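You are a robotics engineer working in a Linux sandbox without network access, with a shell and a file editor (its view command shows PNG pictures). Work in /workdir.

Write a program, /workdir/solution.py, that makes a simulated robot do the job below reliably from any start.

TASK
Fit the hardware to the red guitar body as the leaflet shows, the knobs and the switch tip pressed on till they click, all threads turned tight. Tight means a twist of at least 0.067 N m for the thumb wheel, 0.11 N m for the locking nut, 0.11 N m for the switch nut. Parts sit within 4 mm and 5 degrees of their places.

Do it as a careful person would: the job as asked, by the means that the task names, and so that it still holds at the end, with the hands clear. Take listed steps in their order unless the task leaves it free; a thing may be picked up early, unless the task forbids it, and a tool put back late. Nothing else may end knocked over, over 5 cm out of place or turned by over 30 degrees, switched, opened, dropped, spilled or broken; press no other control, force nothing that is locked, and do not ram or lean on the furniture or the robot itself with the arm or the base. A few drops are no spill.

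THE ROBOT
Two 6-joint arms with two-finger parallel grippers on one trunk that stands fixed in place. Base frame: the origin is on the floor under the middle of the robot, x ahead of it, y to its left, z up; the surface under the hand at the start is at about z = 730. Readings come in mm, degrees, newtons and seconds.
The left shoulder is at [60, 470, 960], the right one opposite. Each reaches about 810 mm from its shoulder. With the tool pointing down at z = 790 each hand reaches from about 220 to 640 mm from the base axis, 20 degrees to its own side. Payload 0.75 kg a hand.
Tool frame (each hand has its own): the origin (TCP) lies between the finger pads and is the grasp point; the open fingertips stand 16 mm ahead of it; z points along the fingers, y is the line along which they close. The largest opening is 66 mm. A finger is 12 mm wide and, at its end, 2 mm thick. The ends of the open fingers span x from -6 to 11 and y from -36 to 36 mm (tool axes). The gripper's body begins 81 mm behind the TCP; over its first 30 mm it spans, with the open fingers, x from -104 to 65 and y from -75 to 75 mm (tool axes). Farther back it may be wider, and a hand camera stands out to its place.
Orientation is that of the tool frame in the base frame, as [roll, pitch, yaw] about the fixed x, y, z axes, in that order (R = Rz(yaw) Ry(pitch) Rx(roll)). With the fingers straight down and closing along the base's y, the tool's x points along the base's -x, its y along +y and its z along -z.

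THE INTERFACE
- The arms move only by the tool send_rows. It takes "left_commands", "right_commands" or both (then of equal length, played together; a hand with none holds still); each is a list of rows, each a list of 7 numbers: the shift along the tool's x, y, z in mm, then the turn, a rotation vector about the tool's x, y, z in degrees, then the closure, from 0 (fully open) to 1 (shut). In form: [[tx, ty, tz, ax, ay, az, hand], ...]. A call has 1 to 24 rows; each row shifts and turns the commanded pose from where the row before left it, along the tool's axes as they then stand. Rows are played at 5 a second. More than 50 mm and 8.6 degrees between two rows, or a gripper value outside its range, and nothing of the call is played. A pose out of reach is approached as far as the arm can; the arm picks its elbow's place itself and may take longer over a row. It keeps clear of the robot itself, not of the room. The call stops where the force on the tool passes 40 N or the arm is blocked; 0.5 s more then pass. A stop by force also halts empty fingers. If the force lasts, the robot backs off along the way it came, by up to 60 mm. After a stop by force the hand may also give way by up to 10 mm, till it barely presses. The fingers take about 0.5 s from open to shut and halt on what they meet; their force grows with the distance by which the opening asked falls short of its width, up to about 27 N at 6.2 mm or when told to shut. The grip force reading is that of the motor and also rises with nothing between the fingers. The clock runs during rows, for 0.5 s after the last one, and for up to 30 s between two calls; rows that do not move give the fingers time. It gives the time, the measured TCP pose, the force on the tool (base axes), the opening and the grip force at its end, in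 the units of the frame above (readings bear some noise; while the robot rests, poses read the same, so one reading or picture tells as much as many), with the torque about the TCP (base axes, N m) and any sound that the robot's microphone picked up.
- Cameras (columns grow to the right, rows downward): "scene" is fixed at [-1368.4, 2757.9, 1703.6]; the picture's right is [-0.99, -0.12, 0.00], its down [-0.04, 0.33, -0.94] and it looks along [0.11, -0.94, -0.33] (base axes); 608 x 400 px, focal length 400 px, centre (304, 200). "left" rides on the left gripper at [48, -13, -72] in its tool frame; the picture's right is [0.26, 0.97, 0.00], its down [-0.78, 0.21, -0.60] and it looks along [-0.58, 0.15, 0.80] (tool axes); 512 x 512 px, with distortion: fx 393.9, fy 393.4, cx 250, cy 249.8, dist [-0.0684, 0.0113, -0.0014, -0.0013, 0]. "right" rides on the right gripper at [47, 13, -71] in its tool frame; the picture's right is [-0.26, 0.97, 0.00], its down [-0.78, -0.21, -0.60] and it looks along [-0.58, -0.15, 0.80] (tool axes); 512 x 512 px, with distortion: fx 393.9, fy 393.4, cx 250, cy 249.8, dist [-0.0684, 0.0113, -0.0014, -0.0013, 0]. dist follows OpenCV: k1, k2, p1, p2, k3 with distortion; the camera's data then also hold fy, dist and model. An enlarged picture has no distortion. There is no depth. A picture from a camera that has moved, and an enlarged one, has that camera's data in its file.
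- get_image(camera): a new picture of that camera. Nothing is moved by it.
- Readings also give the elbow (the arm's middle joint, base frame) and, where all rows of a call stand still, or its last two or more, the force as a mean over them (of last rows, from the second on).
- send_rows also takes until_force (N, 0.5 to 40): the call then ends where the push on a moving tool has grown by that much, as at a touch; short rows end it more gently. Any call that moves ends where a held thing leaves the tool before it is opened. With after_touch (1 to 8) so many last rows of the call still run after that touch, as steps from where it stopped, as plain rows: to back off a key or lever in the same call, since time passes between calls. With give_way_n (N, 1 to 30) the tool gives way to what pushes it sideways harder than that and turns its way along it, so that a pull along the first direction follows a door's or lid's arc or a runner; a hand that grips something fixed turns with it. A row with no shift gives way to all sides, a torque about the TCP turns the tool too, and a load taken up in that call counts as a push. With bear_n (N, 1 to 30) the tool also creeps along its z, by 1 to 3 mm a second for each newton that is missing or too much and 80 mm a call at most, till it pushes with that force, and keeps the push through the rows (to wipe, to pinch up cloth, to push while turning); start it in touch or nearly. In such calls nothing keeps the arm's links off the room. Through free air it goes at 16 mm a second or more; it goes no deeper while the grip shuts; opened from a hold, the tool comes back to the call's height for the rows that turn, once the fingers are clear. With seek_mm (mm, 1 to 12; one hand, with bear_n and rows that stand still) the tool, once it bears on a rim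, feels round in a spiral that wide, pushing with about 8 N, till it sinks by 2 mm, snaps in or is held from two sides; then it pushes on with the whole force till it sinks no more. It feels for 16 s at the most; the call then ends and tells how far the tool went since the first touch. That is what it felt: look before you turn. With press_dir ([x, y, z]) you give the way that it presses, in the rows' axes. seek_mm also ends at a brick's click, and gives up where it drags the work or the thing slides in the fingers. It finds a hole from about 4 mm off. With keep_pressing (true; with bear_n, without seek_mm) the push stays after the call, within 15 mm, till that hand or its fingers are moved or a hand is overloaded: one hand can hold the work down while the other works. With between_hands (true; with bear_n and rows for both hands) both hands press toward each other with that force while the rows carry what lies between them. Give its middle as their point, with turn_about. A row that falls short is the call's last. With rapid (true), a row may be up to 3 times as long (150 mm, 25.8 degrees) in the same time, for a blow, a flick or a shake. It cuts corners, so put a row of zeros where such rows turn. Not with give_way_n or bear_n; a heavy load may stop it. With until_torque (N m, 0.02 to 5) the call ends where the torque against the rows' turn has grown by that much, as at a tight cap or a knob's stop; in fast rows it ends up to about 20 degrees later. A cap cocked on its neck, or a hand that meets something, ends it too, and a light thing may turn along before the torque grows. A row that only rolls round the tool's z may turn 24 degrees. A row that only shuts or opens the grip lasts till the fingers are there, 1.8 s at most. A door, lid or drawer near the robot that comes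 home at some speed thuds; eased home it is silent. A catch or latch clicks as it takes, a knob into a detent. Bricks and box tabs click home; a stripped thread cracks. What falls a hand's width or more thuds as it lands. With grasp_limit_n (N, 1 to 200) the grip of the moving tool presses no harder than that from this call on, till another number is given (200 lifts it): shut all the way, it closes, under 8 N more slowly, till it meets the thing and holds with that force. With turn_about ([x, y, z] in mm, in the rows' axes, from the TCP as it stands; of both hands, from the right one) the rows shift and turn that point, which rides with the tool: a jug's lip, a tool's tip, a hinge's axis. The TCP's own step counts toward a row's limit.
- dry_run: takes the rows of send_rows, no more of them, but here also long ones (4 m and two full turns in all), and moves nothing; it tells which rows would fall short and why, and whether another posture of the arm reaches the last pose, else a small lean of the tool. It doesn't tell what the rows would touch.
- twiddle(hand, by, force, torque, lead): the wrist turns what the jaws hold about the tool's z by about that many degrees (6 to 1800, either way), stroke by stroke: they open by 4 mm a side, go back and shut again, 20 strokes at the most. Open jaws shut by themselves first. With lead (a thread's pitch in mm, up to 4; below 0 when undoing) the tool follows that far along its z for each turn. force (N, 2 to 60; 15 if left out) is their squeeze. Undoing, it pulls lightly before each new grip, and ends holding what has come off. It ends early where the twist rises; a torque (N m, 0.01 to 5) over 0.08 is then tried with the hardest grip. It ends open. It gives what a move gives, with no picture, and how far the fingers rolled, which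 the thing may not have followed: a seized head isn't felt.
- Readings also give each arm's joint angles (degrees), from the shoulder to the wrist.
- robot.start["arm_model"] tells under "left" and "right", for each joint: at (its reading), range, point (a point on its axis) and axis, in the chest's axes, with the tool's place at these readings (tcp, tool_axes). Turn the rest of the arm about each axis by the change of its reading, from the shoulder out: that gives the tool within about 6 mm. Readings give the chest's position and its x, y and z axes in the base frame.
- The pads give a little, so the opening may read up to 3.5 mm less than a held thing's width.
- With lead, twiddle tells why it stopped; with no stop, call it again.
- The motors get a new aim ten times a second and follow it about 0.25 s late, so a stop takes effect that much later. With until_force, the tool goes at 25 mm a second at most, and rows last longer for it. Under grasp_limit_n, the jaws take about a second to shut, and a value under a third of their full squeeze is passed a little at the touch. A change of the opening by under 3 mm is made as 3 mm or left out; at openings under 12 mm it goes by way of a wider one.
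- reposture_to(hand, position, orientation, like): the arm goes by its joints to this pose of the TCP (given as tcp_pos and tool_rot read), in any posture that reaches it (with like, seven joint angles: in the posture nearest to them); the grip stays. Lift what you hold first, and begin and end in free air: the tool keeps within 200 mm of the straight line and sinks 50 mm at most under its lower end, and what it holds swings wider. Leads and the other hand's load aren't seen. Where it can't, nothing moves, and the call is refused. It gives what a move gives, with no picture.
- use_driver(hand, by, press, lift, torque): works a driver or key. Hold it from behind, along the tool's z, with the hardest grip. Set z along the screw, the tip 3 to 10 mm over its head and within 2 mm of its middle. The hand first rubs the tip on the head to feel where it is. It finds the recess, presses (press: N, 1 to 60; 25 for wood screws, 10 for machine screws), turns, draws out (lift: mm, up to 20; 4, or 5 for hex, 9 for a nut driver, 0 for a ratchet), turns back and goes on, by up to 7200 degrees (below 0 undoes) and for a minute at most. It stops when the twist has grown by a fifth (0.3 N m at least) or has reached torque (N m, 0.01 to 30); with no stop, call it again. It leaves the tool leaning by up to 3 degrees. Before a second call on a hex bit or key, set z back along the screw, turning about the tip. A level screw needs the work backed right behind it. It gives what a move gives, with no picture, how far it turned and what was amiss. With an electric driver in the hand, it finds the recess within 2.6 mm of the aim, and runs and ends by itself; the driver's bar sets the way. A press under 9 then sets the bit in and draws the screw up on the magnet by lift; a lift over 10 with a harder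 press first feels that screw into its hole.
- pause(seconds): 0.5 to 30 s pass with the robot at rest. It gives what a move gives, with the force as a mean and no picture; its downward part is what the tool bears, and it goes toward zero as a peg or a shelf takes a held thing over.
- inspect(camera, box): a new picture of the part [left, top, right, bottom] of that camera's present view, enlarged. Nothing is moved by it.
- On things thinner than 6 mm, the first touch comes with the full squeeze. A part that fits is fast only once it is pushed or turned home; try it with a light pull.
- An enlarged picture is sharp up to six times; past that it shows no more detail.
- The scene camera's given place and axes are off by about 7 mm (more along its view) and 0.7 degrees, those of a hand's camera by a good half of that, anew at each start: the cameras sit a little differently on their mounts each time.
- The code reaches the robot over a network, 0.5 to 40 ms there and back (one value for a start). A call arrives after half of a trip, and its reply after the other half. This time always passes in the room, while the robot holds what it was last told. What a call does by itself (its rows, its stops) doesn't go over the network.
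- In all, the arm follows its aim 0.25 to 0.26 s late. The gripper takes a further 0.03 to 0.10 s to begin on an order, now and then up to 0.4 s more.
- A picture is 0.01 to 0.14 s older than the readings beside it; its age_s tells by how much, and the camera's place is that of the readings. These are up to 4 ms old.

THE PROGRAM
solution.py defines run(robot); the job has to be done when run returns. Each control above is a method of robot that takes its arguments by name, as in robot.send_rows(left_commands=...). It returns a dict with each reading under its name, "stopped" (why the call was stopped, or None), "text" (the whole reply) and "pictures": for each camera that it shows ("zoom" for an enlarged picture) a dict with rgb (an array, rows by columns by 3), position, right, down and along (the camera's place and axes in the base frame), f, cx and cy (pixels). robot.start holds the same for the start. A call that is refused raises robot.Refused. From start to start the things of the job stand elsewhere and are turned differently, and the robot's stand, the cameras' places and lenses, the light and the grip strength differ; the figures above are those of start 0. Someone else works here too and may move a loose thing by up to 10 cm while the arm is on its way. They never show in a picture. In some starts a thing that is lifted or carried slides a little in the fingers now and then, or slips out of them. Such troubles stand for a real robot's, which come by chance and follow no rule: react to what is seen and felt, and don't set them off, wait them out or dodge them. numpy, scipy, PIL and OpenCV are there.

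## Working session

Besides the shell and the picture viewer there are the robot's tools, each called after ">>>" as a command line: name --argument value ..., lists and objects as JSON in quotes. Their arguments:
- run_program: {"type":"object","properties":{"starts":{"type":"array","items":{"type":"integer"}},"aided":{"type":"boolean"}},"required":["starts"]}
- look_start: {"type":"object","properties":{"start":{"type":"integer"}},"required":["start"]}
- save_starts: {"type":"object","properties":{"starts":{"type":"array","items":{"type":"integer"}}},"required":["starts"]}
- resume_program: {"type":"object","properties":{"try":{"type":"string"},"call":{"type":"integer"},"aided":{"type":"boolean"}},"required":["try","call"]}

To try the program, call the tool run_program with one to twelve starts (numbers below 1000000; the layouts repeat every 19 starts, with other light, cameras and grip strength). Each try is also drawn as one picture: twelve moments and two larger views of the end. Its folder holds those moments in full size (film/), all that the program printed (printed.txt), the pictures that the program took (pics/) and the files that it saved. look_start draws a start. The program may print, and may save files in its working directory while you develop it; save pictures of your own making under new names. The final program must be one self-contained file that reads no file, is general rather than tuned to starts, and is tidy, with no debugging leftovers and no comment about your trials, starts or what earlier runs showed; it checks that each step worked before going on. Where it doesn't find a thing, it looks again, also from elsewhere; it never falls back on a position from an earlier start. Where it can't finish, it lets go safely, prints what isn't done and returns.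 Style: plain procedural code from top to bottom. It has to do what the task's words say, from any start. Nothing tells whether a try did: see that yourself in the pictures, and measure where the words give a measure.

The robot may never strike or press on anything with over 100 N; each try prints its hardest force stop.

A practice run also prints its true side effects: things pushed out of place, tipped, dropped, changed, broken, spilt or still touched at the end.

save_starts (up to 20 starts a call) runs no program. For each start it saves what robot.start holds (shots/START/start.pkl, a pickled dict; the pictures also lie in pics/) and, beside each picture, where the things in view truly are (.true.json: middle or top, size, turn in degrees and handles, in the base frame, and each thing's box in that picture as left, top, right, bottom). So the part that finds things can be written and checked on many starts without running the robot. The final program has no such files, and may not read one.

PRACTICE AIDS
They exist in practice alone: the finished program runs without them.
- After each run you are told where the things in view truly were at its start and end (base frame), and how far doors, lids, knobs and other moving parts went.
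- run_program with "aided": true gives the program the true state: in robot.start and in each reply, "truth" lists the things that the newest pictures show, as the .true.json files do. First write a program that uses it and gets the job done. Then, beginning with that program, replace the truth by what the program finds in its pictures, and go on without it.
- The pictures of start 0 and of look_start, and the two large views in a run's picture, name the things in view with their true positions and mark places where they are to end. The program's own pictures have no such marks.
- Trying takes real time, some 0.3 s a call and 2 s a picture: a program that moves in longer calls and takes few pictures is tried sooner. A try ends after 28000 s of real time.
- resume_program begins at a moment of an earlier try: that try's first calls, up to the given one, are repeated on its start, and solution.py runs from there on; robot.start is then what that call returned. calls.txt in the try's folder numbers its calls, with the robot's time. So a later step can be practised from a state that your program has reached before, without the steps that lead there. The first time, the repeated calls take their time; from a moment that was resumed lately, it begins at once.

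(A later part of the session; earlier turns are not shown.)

```bash
cd /workdir/dev; cat src/c_arm.py src/d_find.py src/e_body.py
```

```text
# ------------------------------------------------------------------ arm model

# How far the readings may be off (degrees): five joint zeros, three sags, and the tool's own axes.
ERROR_SPREAD = np.array([0.6, 0.8, 0.8, 0.6, 0.8, 0.5, 0.5, 0.5, 0.3, 0.3, 4.0])


def chain(hand, joints):
    """Tool pose, Jacobian (base axes, per degree) and axis points for six joint angles."""
    model = ARMS[hand]["model"]
    pose, axes, points = frame(np.eye(3), WORLD["chest"]), [], []
    for i, angle in zip((0, 1, 3, 4, 5, 6), joints):
        axis, point = np.array(model["axis"][i]) / norm(model["axis"][i]), np.array(model["point"][i])
        axes.append(pose[:3, :3] @ axis)
        points.append(apply(pose, point))
        turn = spin(axis * (angle - model["at"][i]))
        pose = pose @ frame(turn, point - turn @ point)
    pose = pose @ frame(np.array(model["tool_axes"]).T, model["tcp"])
    axes, points = np.array(axes), np.array(points)
    return pose, np.hstack([axes, np.radians(np.cross(axes, pose[:3, 3] - points))]).T, points


def read_joints(hand):
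    return np.array(WORLD["reply"][hand + "_joint angles"])[[0, 1, 3, 4, 5, 6]]


def read_pose(hand):
    reply = WORLD["reply"]
    rotation = Rotation.from_euler("xyz", reply[hand + "_tool_rot"], degrees=True).as_matrix()
    return frame(rotation, reply[hand + "_tcp_pos"])


def joints_for(hand, pose, near=None):
    joints = read_joints(hand) if near is None else near
    for _ in range(16):
        at, jacobian, _ = chain(hand, joints)
        miss = (difference(at, pose).reshape(2, 3) @ at[:3, :3].T).ravel()
        step = np.linalg.solve(jacobian.T @ jacobian + 0.01 * np.eye(6), jacobian.T @ miss)
        joints = joints + step * min(1, 20 / (np.abs(step).max() + 1e-9))
        if np.abs(step).max() < 0.005:
            break
    return joints


def error_basis(hand, joints):
    """What each of the arm's first eight errors does to the tool, in the tool's axes."""
    pose, jacobian, points = chain(hand, joints)
    jacobian = np.kron(np.eye(2), pose[:3, :3].T) @ jacobian
    out = norm(np.vstack([points, pose[:3, 3]])[:, :2] - SHOULDER[hand], axis=1)
    levers = [(out[4] - out[1]) / 500, (out[4] - out[2]) / 300, (out[6] - out[4]) / 200]
    return np.hstack([jacobian[:, :5], jacobian[:, [1, 2, 4]] * levers])


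def correction(basis, errors):
    return nudge(np.eye(4), basis @ errors[:8]) @ frame(spin(errors[8:]), np.zeros(3))


def tool_pose(hand):
    """Where the tool truly is, as far as the pictures have shown."""
    return read_pose(hand) @ correction(error_basis(hand, read_joints(hand)), ARMS[hand]["errors"])


def as_read(hand, pose):
    """The reading at which the tool truly stands at the pose."""
    return pose @ inv(correction(error_basis(hand, joints_for(hand, pose)), ARMS[hand]["errors"]))


def stretch(hand, pose):
    """Distance from the shoulder to the wrist; the arm is straight at 606."""
    return norm(apply(pose, [0, 0, -200]) - [*SHOULDER[hand], 960])


def within_reach(hand, pose, most=592.0):
    while stretch(hand, pose) > most:
        inward = SHOULDER[hand] - apply(pose, [0, 0, -200])[:2]
        pose = shifted(pose, [*(2 * inward / norm(inward)), 0])
    return pose


def outward(hand, point):
    """The yaw that points from the shoulder to the point."""
    d = np.asarray(point)[:2] - SHOULDER[hand]
    return np.degrees(np.arctan2(d[1], d[0]))


# ------------------------------------------------------------------ moving

def call(control, **arguments):
    WORLD["reply"] = getattr(WORLD["robot"], control)(**arguments)
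    return WORLD["reply"]


def line(start, end, step=40.0, turn=7.5):
    d = difference(start, end)
    count = max(1, int(np.ceil(max(norm(d[3:]) / step, norm(d[:3]) / turn))))
    return [nudge(start, d * i / count) for i in range(1, count + 1)]


def play(paths, **options):
    """Sends paths of equal length, one for each hand; tells whether they ran to their end."""
    for first in range(0, len(next(iter(paths.values()))), 24):
        commands = {}
        for hand, path in paths.items():
            arm, rows = ARMS[hand], []
            for pose in path[first:first + 24]:
                d = difference(arm["aim"], pose).round(6)
                rows.append([*map(float, d[3:]), *map(float, d[:3]), float(1 - arm["opening"] / FULL_OPENING)])
                arm["aim"] = pose
            commands[hand + "_commands"] = rows
        reply = call("send_rows", **commands, **options)
        if reply["stopped"] or any("out of reach" in key for key in reply):
            for hand in paths:
                ARMS[hand]["aim"] = read_pose(hand)
            return False
    return True


def through(hand, poses, step=40.0):
    """The path in straight lines through true poses."""
    path = [ARMS[hand]["aim"]]
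    for pose in poses:
        path += line(path[-1], as_read(hand, pose), step)
    return path[1:]


def friction(hand, pose):
    """By how many degrees each joint's friction holds it back."""
    out = norm(pose[:2, 3] - SHOULDER[hand])
    return np.array([0.12, np.interp(out, [300, 480], [0.55, 0.78]), 0.35, 0.08, 0.18, 0.05])


def glide(hand, poses, step=40.0, free=True, **options):
    """Takes the tool in straight lines through true poses, with each joint's aim leading by its friction.

    A move through free air also teaches the steady part of the joints' lag.
    """
    arm, path = ARMS[hand], [read_pose(hand)]
    for pose in poses:
        path += line(path[-1], as_read(hand, pose), step)
    joints = joints_for(hand, path[0])
    way = np.clip((joints_for(hand, arm["aim"]) - joints - arm["lag"]) / friction(hand, path[0]), -1, 1)
    aims = [arm["aim"]]
    for pose in path[1:]:
        before, joints = joints, joints_for(hand, pose, joints)
        way = np.clip(way + (joints - before) / 0.02, -1, 1)
        lead = arm["lag"] + way * friction(hand, pose)
        for at in ([before, joints] if len(aims) == 1 else [joints]):
            aims += line(aims[-1], chain(hand, at + lead)[0], 49, 8.4)
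    done = play({hand: aims[1:] + aims[-1:]}, **options)
    if done and free:
        gain = np.interp(norm((path[-1] - read_pose(hand))[:3, 3]), [1.2, 3], [0.3, 1])
        arm["lag"] = arm["lag"] + gain * (joints - joints_for(hand, read_pose(hand)))
    return done


def set_opening(hand, opening, **options):
    ARMS[hand]["opening"] = float(np.clip(opening, 0, FULL_OPENING))
    play({hand: [ARMS[hand]["aim"]]}, **options)


def lower(hand, pose, before=(), rise=24.0, **options):
    """Comes down on a pose, always in the same way, so that the joints' friction acts alike."""
    side = spin([0, 0, outward(hand, pose[:3, 3])]) @ [0, 4, 0]
    top = within_reach(hand, shifted(raised(pose, rise), side), 601)
    return glide(hand, [*before, top, *(raised(pose, share * rise) for share in (0.65, 0.35, 0.15, 0.04, 0))], **options)


def settle(hand, pose, tolerance, strokes=6):
    """Repeats the down stroke until the tool rests on the pose; asks for less as it goes."""
    for stroke in range(strokes):
        if not lower(hand, pose):
            return False
        miss = difference(pose, tool_pose(hand))
        allowed = tolerance * (1 + 0.15 * stroke)
        if norm(miss[3:5]) < allowed and abs(miss[5]) < 0.6 + allowed and norm(miss[:3]) < 1.5:
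            return True
    return False


def travel(hand, pose, height=865.0):
    """Goes up, across and down to a pose."""
    here = tool_pose(hand)
    way = []
    if norm(here[:2, 3] - pose[:2, 3]) > 30 or norm(difference(here, pose)[:3]) > 10:
        way = [within_reach(hand, raised(p, max(0, height - p[2, 3])), 598) for p in (here, raised(pose, 24))]
    return lower(hand, pose, way)


def rise(hand, height):
    """Lifts the tool straight up, gently at first."""
    here = tool_pose(hand)
    heights = [h for h in (1.5, 4, 8, 14, 22) if h < height] + [height]
    return glide(hand, [within_reach(hand, raised(here, h), 602) for h in heights], 20, free=height > 10)


def ease(hand):
    """Takes the load off the joints where they stand."""
    arm = ARMS[hand]
    return play({hand: line(arm["aim"], chain(hand, joints_for(hand, read_pose(hand)) + arm["lag"])[0])})


def roll(hand, angle, rate=23.0, **options):
    """Turns the tool about its own z and nothing else."""
    count = int(np.ceil(abs(angle) / rate)) or 1
    aim = ARMS[hand]["aim"]
    return play({hand: [aim @ level(0, 0, 0, angle * i / count) for i in range(1, count + 1)]}, **options)


# ------------------------------------------------------------------ looking

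def cover(view, points):
    """Masks out the convex thing with these corners."""
    ahead = (points - view["camera"][:3, 3]) @ view["camera"][:3, 2] > 3
    pixels = np.int32(np.clip(project(view, view["camera"], points[ahead]), -5000, 5000))
    hull = cv2.convexHull(pixels)
    cv2.fillConvexPoly(view["mask"], hull, 1)
    cv2.polylines(view["mask"], [hull], True, 1, 6)


def look(hand, fingers_too=False):
    arm = ARMS[hand]
    picture = WORLD["robot"].get_image(camera=hand)["pictures"][hand]
    view = {key: picture[key] for key in ("f", "fy", "cx", "cy", "dist")}
    view.update(hand=hand, read=read_pose(hand), basis=error_basis(hand, read_joints(hand)),
                tool=tool_pose(hand), opening=WORLD["reply"][hand + "_opening"],
                image=cv2.GaussianBlur(np.float32(picture["rgb"]), (0, 0), 0.8),
                mask=np.zeros((512, 512), np.uint8))
    view["camera"] = view["tool"] @ arm["mount"]
    if not fingers_too:
        for side in (-1, 1):
            cover(view, apply(view["tool"], finger_corners(view["opening"], side)))
    return view


def find_fingers(view):
    """The pose of the true camera mount's error, from the fingers' edges."""
    mount = ARMS[view["hand"]]["mount"]
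    rows = moved(finger_edges(mount[:3, 3], view["opening"]), inv(mount))
    view = {**view, "camera": np.eye(4)}
    normals = edge_normals(view, np.eye(4), rows)[1]
    light = np.log(view["image"].max(-1) + 15)
    shifts = np.mgrid[-12:13, -12:13, -27:28:3].reshape(3, -1).T
    pixels = project(view, np.eye(4), rows[:, :3] + shifts[:, None])
    score = sum(np.clip(sample(light, pixels + gap * normals) - sample(light, pixels - gap * normals), 0, 0.7)
                for gap in (3, 6)).mean(1)
    guess = frame(np.eye(3), shifts[score.argmax()])
    return fit(view, lambda eye: rows, guess, [0.3, 0.3, 0.3, 20, 20, 20], (9, 6, 4, 3, 2, 2))


def calibrate_camera(hand):
    """Finds where the camera sits on the hand; tells whether the fingers were seen well."""
    information, pull, good = np.diag([11.0, 11, 11, 0.01, 0.01, 0.01]), np.zeros(6), 0
    for opening in (34, 48, 66):
        set_opening(hand, opening)
        found = find_fingers(look(hand, fingers_too=True))
        if found["share"] > 0.7:
            information = information + found["information"]
            pull += (found["information"] + np.diag([11.0, 11, 11, 0, 0, 0])) @ difference(np.eye(4), found["pose"])
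            good += 1
    if good >= 2:
        ARMS[hand]["mount"] = ARMS[hand]["mount"] @ inv(nudge(np.eye(4), np.linalg.solve(information, pull)))
    return good >= 2


def calibrate_arms():
    """Fits the arms' errors and the big things' poses to all that has been seen of them."""
    sightings, stands = WORLD["sightings"], WORLD["stands"]
    count = len(ERROR_SPREAD)

    def unpack(x):
        errors = dict(zip(HANDS, x[:2 * count].reshape(2, count)))
        return errors, [nudge(s["pose"], d) for s, d in zip(stands, x[2 * count:].reshape(-1, 6))]

    def misses(x):
        errors, poses = unpack(x)
        out = [errors[hand] / ERROR_SPREAD for hand in HANDS]
        for stand, pose in zip(stands, poses):
            out.append([*(pose[:2, 2] / np.radians(stand["tilt"])), (pose[2, 3] - stand["z"]) / (5 * stand["tilt"])])
        for s in sightings:
            seen = s["read"] @ correction(s["basis"], errors[s["hand"]]) @ s["in_tool"]
            out.append(s["weight"] @ difference(seen, poses[s["stand"]]))
        return np.concatenate(out)

    start = np.r_[ARMS["left"]["errors"], ARMS["right"]["errors"], np.zeros(6 * len(stands))]
    errors, poses = unpack(least_squares(misses, start, loss="soft_l1", f_scale=2, max_nfev=8).x)
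    for hand in HANDS:
        ARMS[hand]["errors"] = errors[hand]
    for stand, pose in zip(stands, poses):
        stand["pose"] = pose


def note_sighting(view, name, found):
    """Files a good view of the body or the board; a thing that has moved begins a new stand."""
    thing = WORLD[name]
    if thing["stand"] is None:
        thing["stand"] = len(WORLD["stands"])
        WORLD["stands"].append({"pose": found["pose"], "z": thing["z"], "tilt": thing["tilt"]})
    doubt = inv(found["information"] + 1e-4 * np.eye(6)) + np.diag([0.05] * 3 + [0.25] * 3) ** 2
    WORLD["sightings"].append({"hand": view["hand"], "read": view["read"], "basis": view["basis"],
                               "in_tool": inv(view["tool"]) @ found["pose"], "stand": thing["stand"],
                               "weight": np.linalg.cholesky(inv(doubt)).T})
    calibrate_arms()
    for thing in (WORLD["body"], WORLD["board"]):
        if thing["stand"] is not None:
            thing["pose"] = WORLD["stands"][thing["stand"]]["pose"]


def viewpoint(hand, point, distance, yaw, lean=0.0):
    """A tool pose from which the point lies between the open fingers in the picture."""
    pose = pointing(point, yaw, lean)
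    ray = np.array([-0.42, 0, 0.91])
    return within_reach(hand, pose @ frame(np.eye(3), -np.array([47, 0, -71]) - distance * ray), 585)


def begin(robot):
    start = robot.start
    WORLD.clear()
    WORLD.update(robot=robot, reply=start, chest=np.array(start["chest position"], float), sightings=[], stands=[],
                 body={"edges": body_edges, "z": BODY_Z, "tilt": 0.15, "stand": None, "pose": None},
                 board={"edges": board_edges, "z": BOARD_Z, "tilt": 0.15, "stand": None, "pose": None})
    PARTS[:] = [{"kind": kind, "spot": spot, "slot": slot and np.array(slot, float), "pose": None,
                 "taken": False, "fitted": False} for kind, spot, slot in STEPS]
    for hand in HANDS:
        picture = start["pictures"][hand]
        axes = Rotation.from_matrix(np.array([picture["right"], picture["down"], picture["along"]]).T).as_matrix()
        ARMS[hand] = {"model": start["arm_model"][hand], "errors": np.zeros(len(ERROR_SPREAD)),
                      "mount": inv(read_pose(hand)) @ frame(axes, picture["position"]),
                      "aim": read_pose(hand), "lag": np.zeros(6), "opening": FULL_OPENING, "holds": None}


# ------------------------------------------------------------------ finding the body and the board

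def sight(view, name, around, reach, turns):
    """Searches a view for the body or the board; gives the fit, or None."""
    edges = WORLD[name]["edges"]
    rows = edges(apply(inv(around), view["camera"][:3, 3]))
    rows = rows[rows[:, 2] < 5] if name == "body" else rows[rows[:, 2] > 8][::2]
    best = None
    for _, guess in scan(view, rows, around, reach, turns, 2.5, 3):
        found = fit(view, edges, guess, [1.5, 1.5, 4, 10, 10, 6], (12, 9, 7, 5, 4, 3, 2, 2))
        if found["count"] > 90 and found["share"] > 0.62 and (best is None or found["share"] > best["share"]):
            best = found
    return best


# ------------------------------------------------------------------ sliding the body

def unit(angle):
    return np.array([np.cos(np.radians(angle)), np.sin(np.radians(angle)), 0])


def least_lean(hand, points, yaw, depth, lean=0.0, most=580.0):
    """The lean that the arm's reach asks for at these points."""
    while lean < 46 and max(stretch(hand, pointing(p, yaw, lean, depth)) for p in points) > most:
        lean += 1
    return lean


def look_at_body(hand, reach=60):
    """Finds the body anew after it has been moved."""
    body = WORLD["body"]
    body["stand"], body["tilt"] = None, 1.5
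    around = level(*body["pose"][:2, 3], BODY_Z, heading(body["pose"]))
    for spot, distance, swing in (((-30, -10), 260, 0), ((-40, 30), 300, 35), ((-20, -40), 300, -35)):
        point = apply(around, [*spot, 0])
        travel(hand, viewpoint(hand, point, distance, outward(hand, point) + swing, 10))
        view = look(hand)
        found = sight(view, "body", around, reach, range(-30, 31, 3))
        if found:
            note_sighting(view, "body", found)
            return True
        reach = 130
    return False


def shove(hand, spot, way, goal):
    """Sets the closed fingers before a wall of the body and takes that spot to its place in the goal pose.

    `way` is the wall's inward direction in the body's frame.  The arm gives way under the body's
    friction, sideways most of all, so the aim leads the tool.
    """
    body, arm = WORLD["body"], ARMS[hand]
    start, end = (apply(pose, [*spot, -9.5]) for pose in (body["pose"], goal))
    way, pulling = unit(heading(body["pose"]) + way), abs(wrap(way)) > 90
    yaw = heading(goal) + 10

    def tool_at(point):
        lean = least_lean(hand, [point], yaw, FINGER_END, -8 if pulling else 20, 585)
        return pointing(point, yaw, lean, FINGER_END) @ level(-8.3 if pulling else 1.6, 0, 0), lean

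    entry = tool_at(start - 9 * way)[0]
    arm["opening"] = 0
    travel(hand, raised(entry, 45))
    settle(hand, raised(entry, 16), 2.0, 20)
    lower(hand, entry, rise=16)
    count, lead = int(norm(end - start) / 25) + 1, np.zeros(3)
    for i in range(count + 1):
        pose, lean = tool_at(start + (end - start) * i / count)
        side = unit(outward(hand, pose[:3, 3]) + 90)
        give = 2.6e-4 * norm(pose[:2, 3] - SHOULDER[hand]) ** 2 * ((end - start) @ side) / norm(end - start) * side
        give[2] = -0.45 * (lean + 8) if pulling else 11
        ahead = (lead + give) * min(1, 62 / norm(lead + give)) * (i > 0)
        if not play({hand: through(hand, [shifted(pose, ahead)], 7)}):
            break
        lead += 0.5 * (pose - tool_pose(hand))[:3, 3] * (i > 0)
        dlog("      ", lean, (tool_pose(hand) - pose)[:3, 3], difference(pose, tool_pose(hand))[:3], "lag", (arm["aim"] - read_pose(hand))[:3, 3])
    body["pose"] = shifted(goal, (tool_pose(hand) - tool_at(end)[0])[:3, 3])
    back = shifted(read_pose(hand), -8 * way + [0, 0, 4])
    play({hand: line(arm["aim"], back, 20) + line(back, within_reach(hand, raised(back, 80), 600), 20)})
    arm["opening"] = FULL_OPENING
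```

```bash
cd /workdir/dev; cat src/f_pick.py src/g_fit.py src/z_dev.py
```

```text
# ------------------------------------------------------------------ picking

def is_round(part):
    length, width, _ = KINDS[part["kind"]]["size"]
    return length == width


def part_corners(part):
    x, y, z = KINDS[part["kind"]]["size"]
    if is_round(part):
        return np.vstack([circle(0, 0, height, x / 2, ANY, 12)[:, :3] for height in (0, z)])
    return np.array([(i * x / 2, j * y / 2, k * z) for i in (-1, 1) for j in (-1, 1) for k in (0, 1)])


def behind_held(view):
    """The view without the part that the hand holds."""
    view = {**view, "mask": view["mask"].copy()}
    part = ARMS[view["hand"]]["holds"]
    if part:
        cover(view, apply(view["tool"] @ part["in_tool"], part_corners(part)))
    return view


def refit(view, name):
    """Moves the body or the board to where a close view shows it; tells whether it does show it."""
    thing = WORLD[name]
    found = fit(behind_held(view), thing["edges"], thing["pose"], [0.3, 0.3, 0.7, 4, 4, 1.5], (14, 10, 7, 5, 4, 3, 2, 2))
    seen = found["count"] > 25 and found["share"] > 0.6
    if seen:
        thing["pose"] = found["pose"]
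    return seen


def fit_part(view, part, guess, spread, reaches=(9, 7, 5, 3, 2, 2)):
    found = fit(view, KINDS[part["kind"]]["edges"], guess, spread, reaches)
    return found["pose"] if found["count"] > 12 and found["share"] > 0.65 else None


def spot_lying(view, part, reach):
    """Finds the part near where it was last seen."""
    guess, edges = part["pose"], KINDS[part["kind"]]["edges"]
    if reach > 3:
        rows = edges(apply(inv(guess), view["camera"][:3, 3]))
        guess = scan(view, rows, guess, reach, [0] if is_round(part) else range(-6, 7, 2), 1.0)[0][1]
    pose = fit_part(view, part, guess, [0.3, 0.3, 3, 3, 3, 0.6])
    if pose is not None:
        part["pose"] = pose
    return pose is not None


def search(view, part, around, reach):
    """Looks for the part anywhere within reach of a level pose; gives the best fit, or None."""
    edges = KINDS[part["kind"]]["edges"]
    rows, best = edges(apply(inv(around), view["camera"][:3, 3])), None
    for _, guess in scan(view, rows, around, reach, [0] if is_round(part) else range(-88, 91, 4), 1.5, 4):
        found = fit(view, edges, guess, [0.3, 0.3, 3, 3, 3, 2], (7, 5, 3, 2, 2))
        if found["count"] > 0.7 * len(rows) and found["share"] > (best["share"] if best else 0.8):
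            best = found
    return best and best["pose"]


def find_part(hand, part):
    """Looks for a part round the place where it was last known to be, from one side after another."""
    ARMS[hand]["opening"] = FULL_OPENING
    around = level(*part["pose"][:3, 3])
    for swing, aside in ((0, 0), (40, 60), (-40, -60)):
        yaw = outward(hand, around[:3, 3])
        point = around[:3, 3] + aside * unit(yaw + 90)
        lean = np.interp(norm(point[:2] - SHOULDER[hand]), [500, 700], [0, 25])
        travel(hand, viewpoint(hand, point, 300, yaw + swing, lean))
        pose = search(look(hand), part, around, 140)
        if pose is not None:
            part["pose"] = pose
            return True
    return False


def grasp_pose(part, yaw, lean):
    """The tool pose that has the part between the pads; a long part far away is taken by its near half."""
    kind = KINDS[part["kind"]]
    pad = 1.3 if "twist" in kind else 3.0
    middle = (max(kind["grip"], 0) + kind["size"][2]) / 2
    slant = np.radians(lean)
    depth = FINGER_END - (middle - kind["grip"] - (8.3 - pad) * np.sin(slant)) / np.cos(slant)
    along = 0 if is_round(part) else -1.5 * max(lean - 25, 0)
    return pointing(apply(part["pose"], [along, 0, middle]), yaw, lean, depth) @ level(-pad, 0, 0)


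def plan_grasp(hand, part):
    """The yaw and the least lean with which the hand reaches the part."""
    yaw = outward(hand, part["pose"][:3, 3]) if is_round(part) else heading(part["pose"])
    lean = 0.0
    while lean < 45 and stretch(hand, grasp_pose(part, yaw, lean)) > np.interp(lean, [18, 35], [572, 594]):
        lean += 1
    return yaw, lean


def gripping(hand, part):
    return -3.5 < WORLD["reply"][hand + "_opening"] - KINDS[part["kind"]]["size"][1] < 1.5


def check_hold(view, part):
    """Tells whether the part is between the fingers, and notes where the picture shows it."""
    if not gripping(view["hand"], part):
        return False
    pose = fit_part(view, part, view["tool"] @ part["in_tool"], [0.5, 1 if is_round(part) else 3, 1, 3, 3, 0.6])
    if pose is not None:
        part["in_tool"] = inv(view["tool"]) @ pose
    return True


def pick(hand, part):
    arm, width = ARMS[hand], KINDS[part["kind"]]["size"][1]
    yaw, lean = plan_grasp(hand, part)
    arm["opening"] = min(width + 22, FULL_OPENING)
    travel(hand, within_reach(hand, raised(grasp_pose(part, yaw, lean), 40)))
    for height, reach in ((7, 12), (0, 3)):
        if not spot_lying(look(hand), part, reach):
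            return False
        yaw = yaw if is_round(part) else heading(part["pose"])
        settle(hand, raised(grasp_pose(part, yaw, lean), height), 3.0 if height else 0.9)
    view = look(hand)
    if not spot_lying(view, part, 3):
        return False
    ease(hand)
    set_opening(hand, 0)
    part["in_tool"] = inv(view["tool"]) @ part["pose"]
    show("before", part["in_tool"])
    part["in_tool"][1, 3] = 0
    part["taken"], arm["holds"] = True, part
    rise(hand, 35)
    ok = check_hold(look(hand), part)
    show("after", part["in_tool"])
    return ok


# ------------------------------------------------------------------ fitting

def place_of(part, height):
    return WORLD["body"]["pose"] @ level(*part["spot"], height)


def carrying(hand, part, pose):
    """The tool pose that has the held part at the pose; a round part may face any way."""
    if is_round(part):
        turn = outward(hand, pose[:3, 3]) + 180 - heading(pose @ inv(part["in_tool"]))
        pose = pose @ level(0, 0, 0, turn)
    return pose @ inv(part["in_tool"])


def held_height(hand, part):
    return (inv(WORLD["body"]["pose"]) @ tool_pose(hand) @ part["in_tool"])[2, 3]


def push_down(hand, depth, force=6.0):
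    """Goes down in short steps until the tool is held up or has come that far."""
    arm, start = ARMS[hand], tool_pose(hand)[2, 3]
    free, sent = WORLD["reply"][hand + "_wrist_force"][2], 0.0
    while True:
        step = min(2.5, max(depth - (start - tool_pose(hand)[2, 3]), 1.0))
        sent += step
        done = play({hand: line(arm["aim"], raised(arm["aim"], -step), 1.3)})
        gone, push = start - tool_pose(hand)[2, 3], WORLD["reply"][hand + "_wrist_force"][2] - free
        if not done or gone > depth - 0.5 or push > force or sent - gone > 9:
            return gone


def seat(hand, part):
    """Sets the held part on its place; tells whether it has gone down as far as it should."""
    kind = KINDS[part["kind"]]
    travel(hand, within_reach(hand, carrying(hand, part, place_of(part, kind["entry"] + 28))))
    for attempt in range(5):
        view = look(hand)
        if not check_hold(view, part):
            return False
        refit(view, "body")
        lower(hand, carrying(hand, part, place_of(part, kind["entry"] + 8)))
        settle(hand, carrying(hand, part, place_of(part, kind["entry"] + 3)), 0.6)
        show("over", inv(place_of(part, 0)) @ tool_pose(hand) @ part["in_tool"])
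        push_down(hand, held_height(hand, part) - kind["rest"] + kind.get("beyond", 3))
        show("down", inv(place_of(part, 0)) @ tool_pose(hand) @ part["in_tool"])
        if held_height(hand, part) < (kind["entry"] + kind["rest"]) / 2:
            return True
        rise(hand, 25)
    return False


def regrip(hand, part, height, angle, pad):
    """Lets go of a threaded part, turns the wrist back to the angle and takes hold again."""
    kind = KINDS[part["kind"]]
    ease(hand)
    set_opening(hand, kind["size"][1] + 11)
    roll(hand, angle - read_joints(hand)[5])
    goal = place_of(part, height + kind["grip"])
    goal = goal @ level(0, 0, 0, heading(inv(goal) @ tool_pose(hand))) @ frame(np.diag([1.0, -1, -1]), [-pad, 0, FINGER_END])
    miss = difference(goal, tool_pose(hand))
    dlog("       regrip miss", miss)
    if abs(miss[3]) > 1.8 or abs(miss[4]) > 2.5 or abs(miss[5]) > 1.8:
        settle(hand, goal, 1.1)
        ease(hand)
        dlog("       settled    ", difference(goal, tool_pose(hand)))
    set_opening(hand, 0, grasp_limit_n=kind["squeeze"])


def run_down(hand, part):
    """Turns the held part down its thread; tells whether it has come to the stop."""
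    kind, turned = KINDS[part["kind"]], 0.0
    while turned < (kind["run"] or 2000) + 900:
        start = read_joints(hand)[5]
        fast = np.clip(kind["run"] - 100 - turned, 0, 150 - start)
        free = (fast < 1 or roll(hand, fast, until_torque=0.1)) and roll(hand, 150 - start - fast, 9, until_torque=0.04)
        turned += max(read_joints(hand)[5] - start, 30)
        dlog("       turned", turned, free)
        if not free and turned > kind["run"] - 100:
            return True
        regrip(hand, part, np.interp(turned, [0, kind["run"] or 1080], [kind["rest"], kind["home"]]), -150, 1.0)
    return False


def pull_tight(hand, part):
    """Turns on until the twist asked for is felt, then a little more, so that it stays."""
    kind = KINDS[part["kind"]]
    for _ in range(6):
        regrip(hand, part, kind["home"], -25, 2.5)
        felt = not roll(hand, 50, 3, until_torque=kind["twist"])
        dlog("       felt", felt, read_joints(hand)[5])
        if felt:
            break
    for _ in range(kind["strokes"]):
        regrip(hand, part, kind["home"], -25, 2.5)
        roll(hand, 40, 5)
        dlog("       Mz", WORLD["reply"][hand + "_moment"][2], WORLD["reply"][hand + "_opening"], WORLD["reply"][hand + "_finger_force"])
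    return felt


def let_go(hand, part):
    kind = KINDS[part["kind"]]
    ease(hand)
    set_opening(hand, kind["size"][1] + kind.get("room", 12), grasp_limit_n=200)
    ARMS[hand]["holds"] = None
    rise(hand, 45)


def put_down(hand, part, turn):
    """Lays the held part on the body's tail, turned so far from the body's x."""
    def spot(height):
        return WORLD["body"]["pose"] @ level(*TAIL, height, turn) @ inv(part["in_tool"])

    travel(hand, within_reach(hand, spot(30)))
    view = look(hand)
    if not check_hold(view, part):
        return False
    refit(view, "body")
    lower(hand, spot(4))
    push_down(hand, held_height(hand, part) + 0.5, 4)
    show("laid", inv(WORLD["body"]["pose"]) @ tool_pose(hand) @ part["in_tool"])
    pose = tool_pose(hand) @ part["in_tool"]
    part["pose"] = level(*pose[:2, 3], apply(WORLD["body"]["pose"], [*TAIL, 0])[2], heading(pose))
    let_go(hand, part)
    return True


def park(hand):
    travel(hand, pointing([290, 330 if hand == "left" else -350, 930], 0))


def hand_over(part):
    """The left hand lays a bench part where the right one reaches it; a slanting grip is changed first."""
    for _ in range(5):
        slanting = plan_grasp("left", part)[1] > 15
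        if not pick("left", part) or not put_down("left", part, -60 if slanting else 45):
            if not find_part("left", part):
                return False
        elif not slanting:
            park("left")
            return True
    return False


# ================================================================== development only
import pickle, os, sys, time
np.set_printoptions(precision=2, suppress=True, linewidth=220)
DEV = {"n": 0, "k": 0, "log": None, "views": []}
def dlog(*a):
    if DEV["log"] is None: DEV["log"] = open("dev.txt", "w")
    print(*a, file=DEV["log"]); DEV["log"].flush()
class Spy:
    def __init__(self, robot): self.r = robot; self.start = robot.start; self.Refused = robot.Refused
    def __getattr__(self, name):
        def f(**kw):
            r = getattr(self.r, name)(**kw); DEV["n"] += 1
            if "time_s" in r and "right_tcp_pos" in r:
                with open("calls.pkl", "ab") as fh: pickle.dump((DEV["n"], name, kw, {k: v for k, v in r.items() if k not in ("pictures", "truth")}), fh)
                hs = [h for h in HANDS if h + "_commands" in kw or kw.get("hand") == h] or ["right"]
                ex = {k: v for k, v in r.items() if not (k.startswith(("left_", "right_", "chest")) or k in ("text", "pictures", "truth", "stopped", "time_s", "stops so far") or k.startswith("stopped") or "allow a turn" in k)}
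                dlog("#%d %.0fs" % (DEV["n"], r["time_s"]), name if name != "send_rows" else "", {k: v for k, v in kw.items() if "commands" not in k} or "",
                     *["%s %s F%s Mz%s o%s/%s" % (h[0], r[h + "_tcp_pos"], r[h + "_wrist_force"], r[h + "_moment"][2], r[h + "_opening"], r[h + "_finger_force"]) for h in hs], r["stopped"] or "", ex or "")
            if "pictures" in r and name == "get_image": DEV["rgb"] = r["pictures"][kw["camera"]]["rgb"]
            if "truth" in r: DEV["truth"] = r["truth"]
            return r
        return f
_look, _fit = look, fit
def look(*a, **k):
    v = _look(*a, **k); v["id"] = DEV["n"]
    pickle.dump(({k: x for k, x in v.items() if k != "image"}, cv2.imencode(".png", DEV["rgb"])[1], state()), open("v%04d.pkl" % DEV["n"], "wb"))
    return v
def fit(view, model, guess, spread, *a):
    f = _fit(view, model, guess, spread, *a)
    C = inv(f["pose"]) @ view["camera"]; E = model(C[:3, 3]); E = E[in_sight(view, C, E[:, :3])]
    im = np.uint8(view["image"][:, :, ::-1]); im[cv2.Canny(view["mask"] * 255, 50, 100) > 0] = (255, 128, 0)
    if len(E):
        u, n = edge_normals(view, C, E); d, ok = nearest_edges(view, E, u, n, 2); ok &= np.abs(d) < 1.2
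        for q, k in zip(u, ok): cv2.circle(im, (int(q[0] * 16), int(q[1] * 16)), 14, (0, 220, 0) if k else (255, 0, 255), -1, cv2.LINE_AA, 4)
    DEV["k"] += 1; name = "f%04d_%d" % (view.get("id", 0), DEV["k"]); cv2.imwrite(name + ".jpg", im)
    dlog("   ", name, model.__name__[:-6], f["count"], "%.2f" % f["share"], difference(guess, f["pose"]), f["pose"][:3, 3], "%.1f" % heading(f["pose"]))
    return f
def state():
    W = {k: v for k, v in WORLD.items() if k not in ("robot", "reply")}
    for k in ("body", "board"): W[k] = {a: b for a, b in W[k].items() if a != "edges"}
    return pickle.dumps((W, ARMS, PARTS, DEV["n"], {k: v for k, v in WORLD["reply"].items() if k != "pictures"}))
def checkpoint(name):
    open("ck_%s.pkl" % name, "wb").write(state()); dlog("== checkpoint", name, DEV["n"])
def restore(robot, blob):
    W, A, P, n, reply = pickle.loads(blob); WORLD.clear(); WORLD.update(W); ARMS.update(A); PARTS[:] = P; DEV["n"] = n
    WORLD["body"]["edges"], WORLD["board"]["edges"] = body_edges, board_edges
    WORLD["robot"], WORLD["reply"] = robot, reply
    for h in HANDS:
        if "lag" not in ARMS[h]: ARMS[h]["lag"] = np.zeros(6)
    if "fixed" not in WORLD: WORLD["fixed"] = 1; WORLD["board"]["pose"] = WORLD["stands"][WORLD["board"]["stand"]]["pose"]
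def zoom(hand, point, half, name):
    v = {"camera": tool_pose(hand) @ ARMS[hand]["mount"], "f": 394, "fy": 394, "cx": 250, "cy": 250, "dist": [0] * 5}
    u = np.clip(project(v, v["camera"], np.asarray(point, float)), half, 511 - half).astype(int)
    p = WORLD["robot"].inspect(camera=hand, box=[int(x) for x in (u[0] - half, u[1] - half, u[0] + half, u[1] + half)])["pictures"]["zoom"]
    cv2.imwrite(name + ".png", p["rgb"][:, :, ::-1])
def show(tag, T): dlog("      ", tag, T[:3, 3], T[:3, 2] * 57.3)
def watch(point, hand="left", dist=240, lean=38):
    P = viewpoint(hand, np.asarray(point, float), dist, outward(hand, point), lean)
    glide(hand, [within_reach(hand, raised(P, 60)), P])
```

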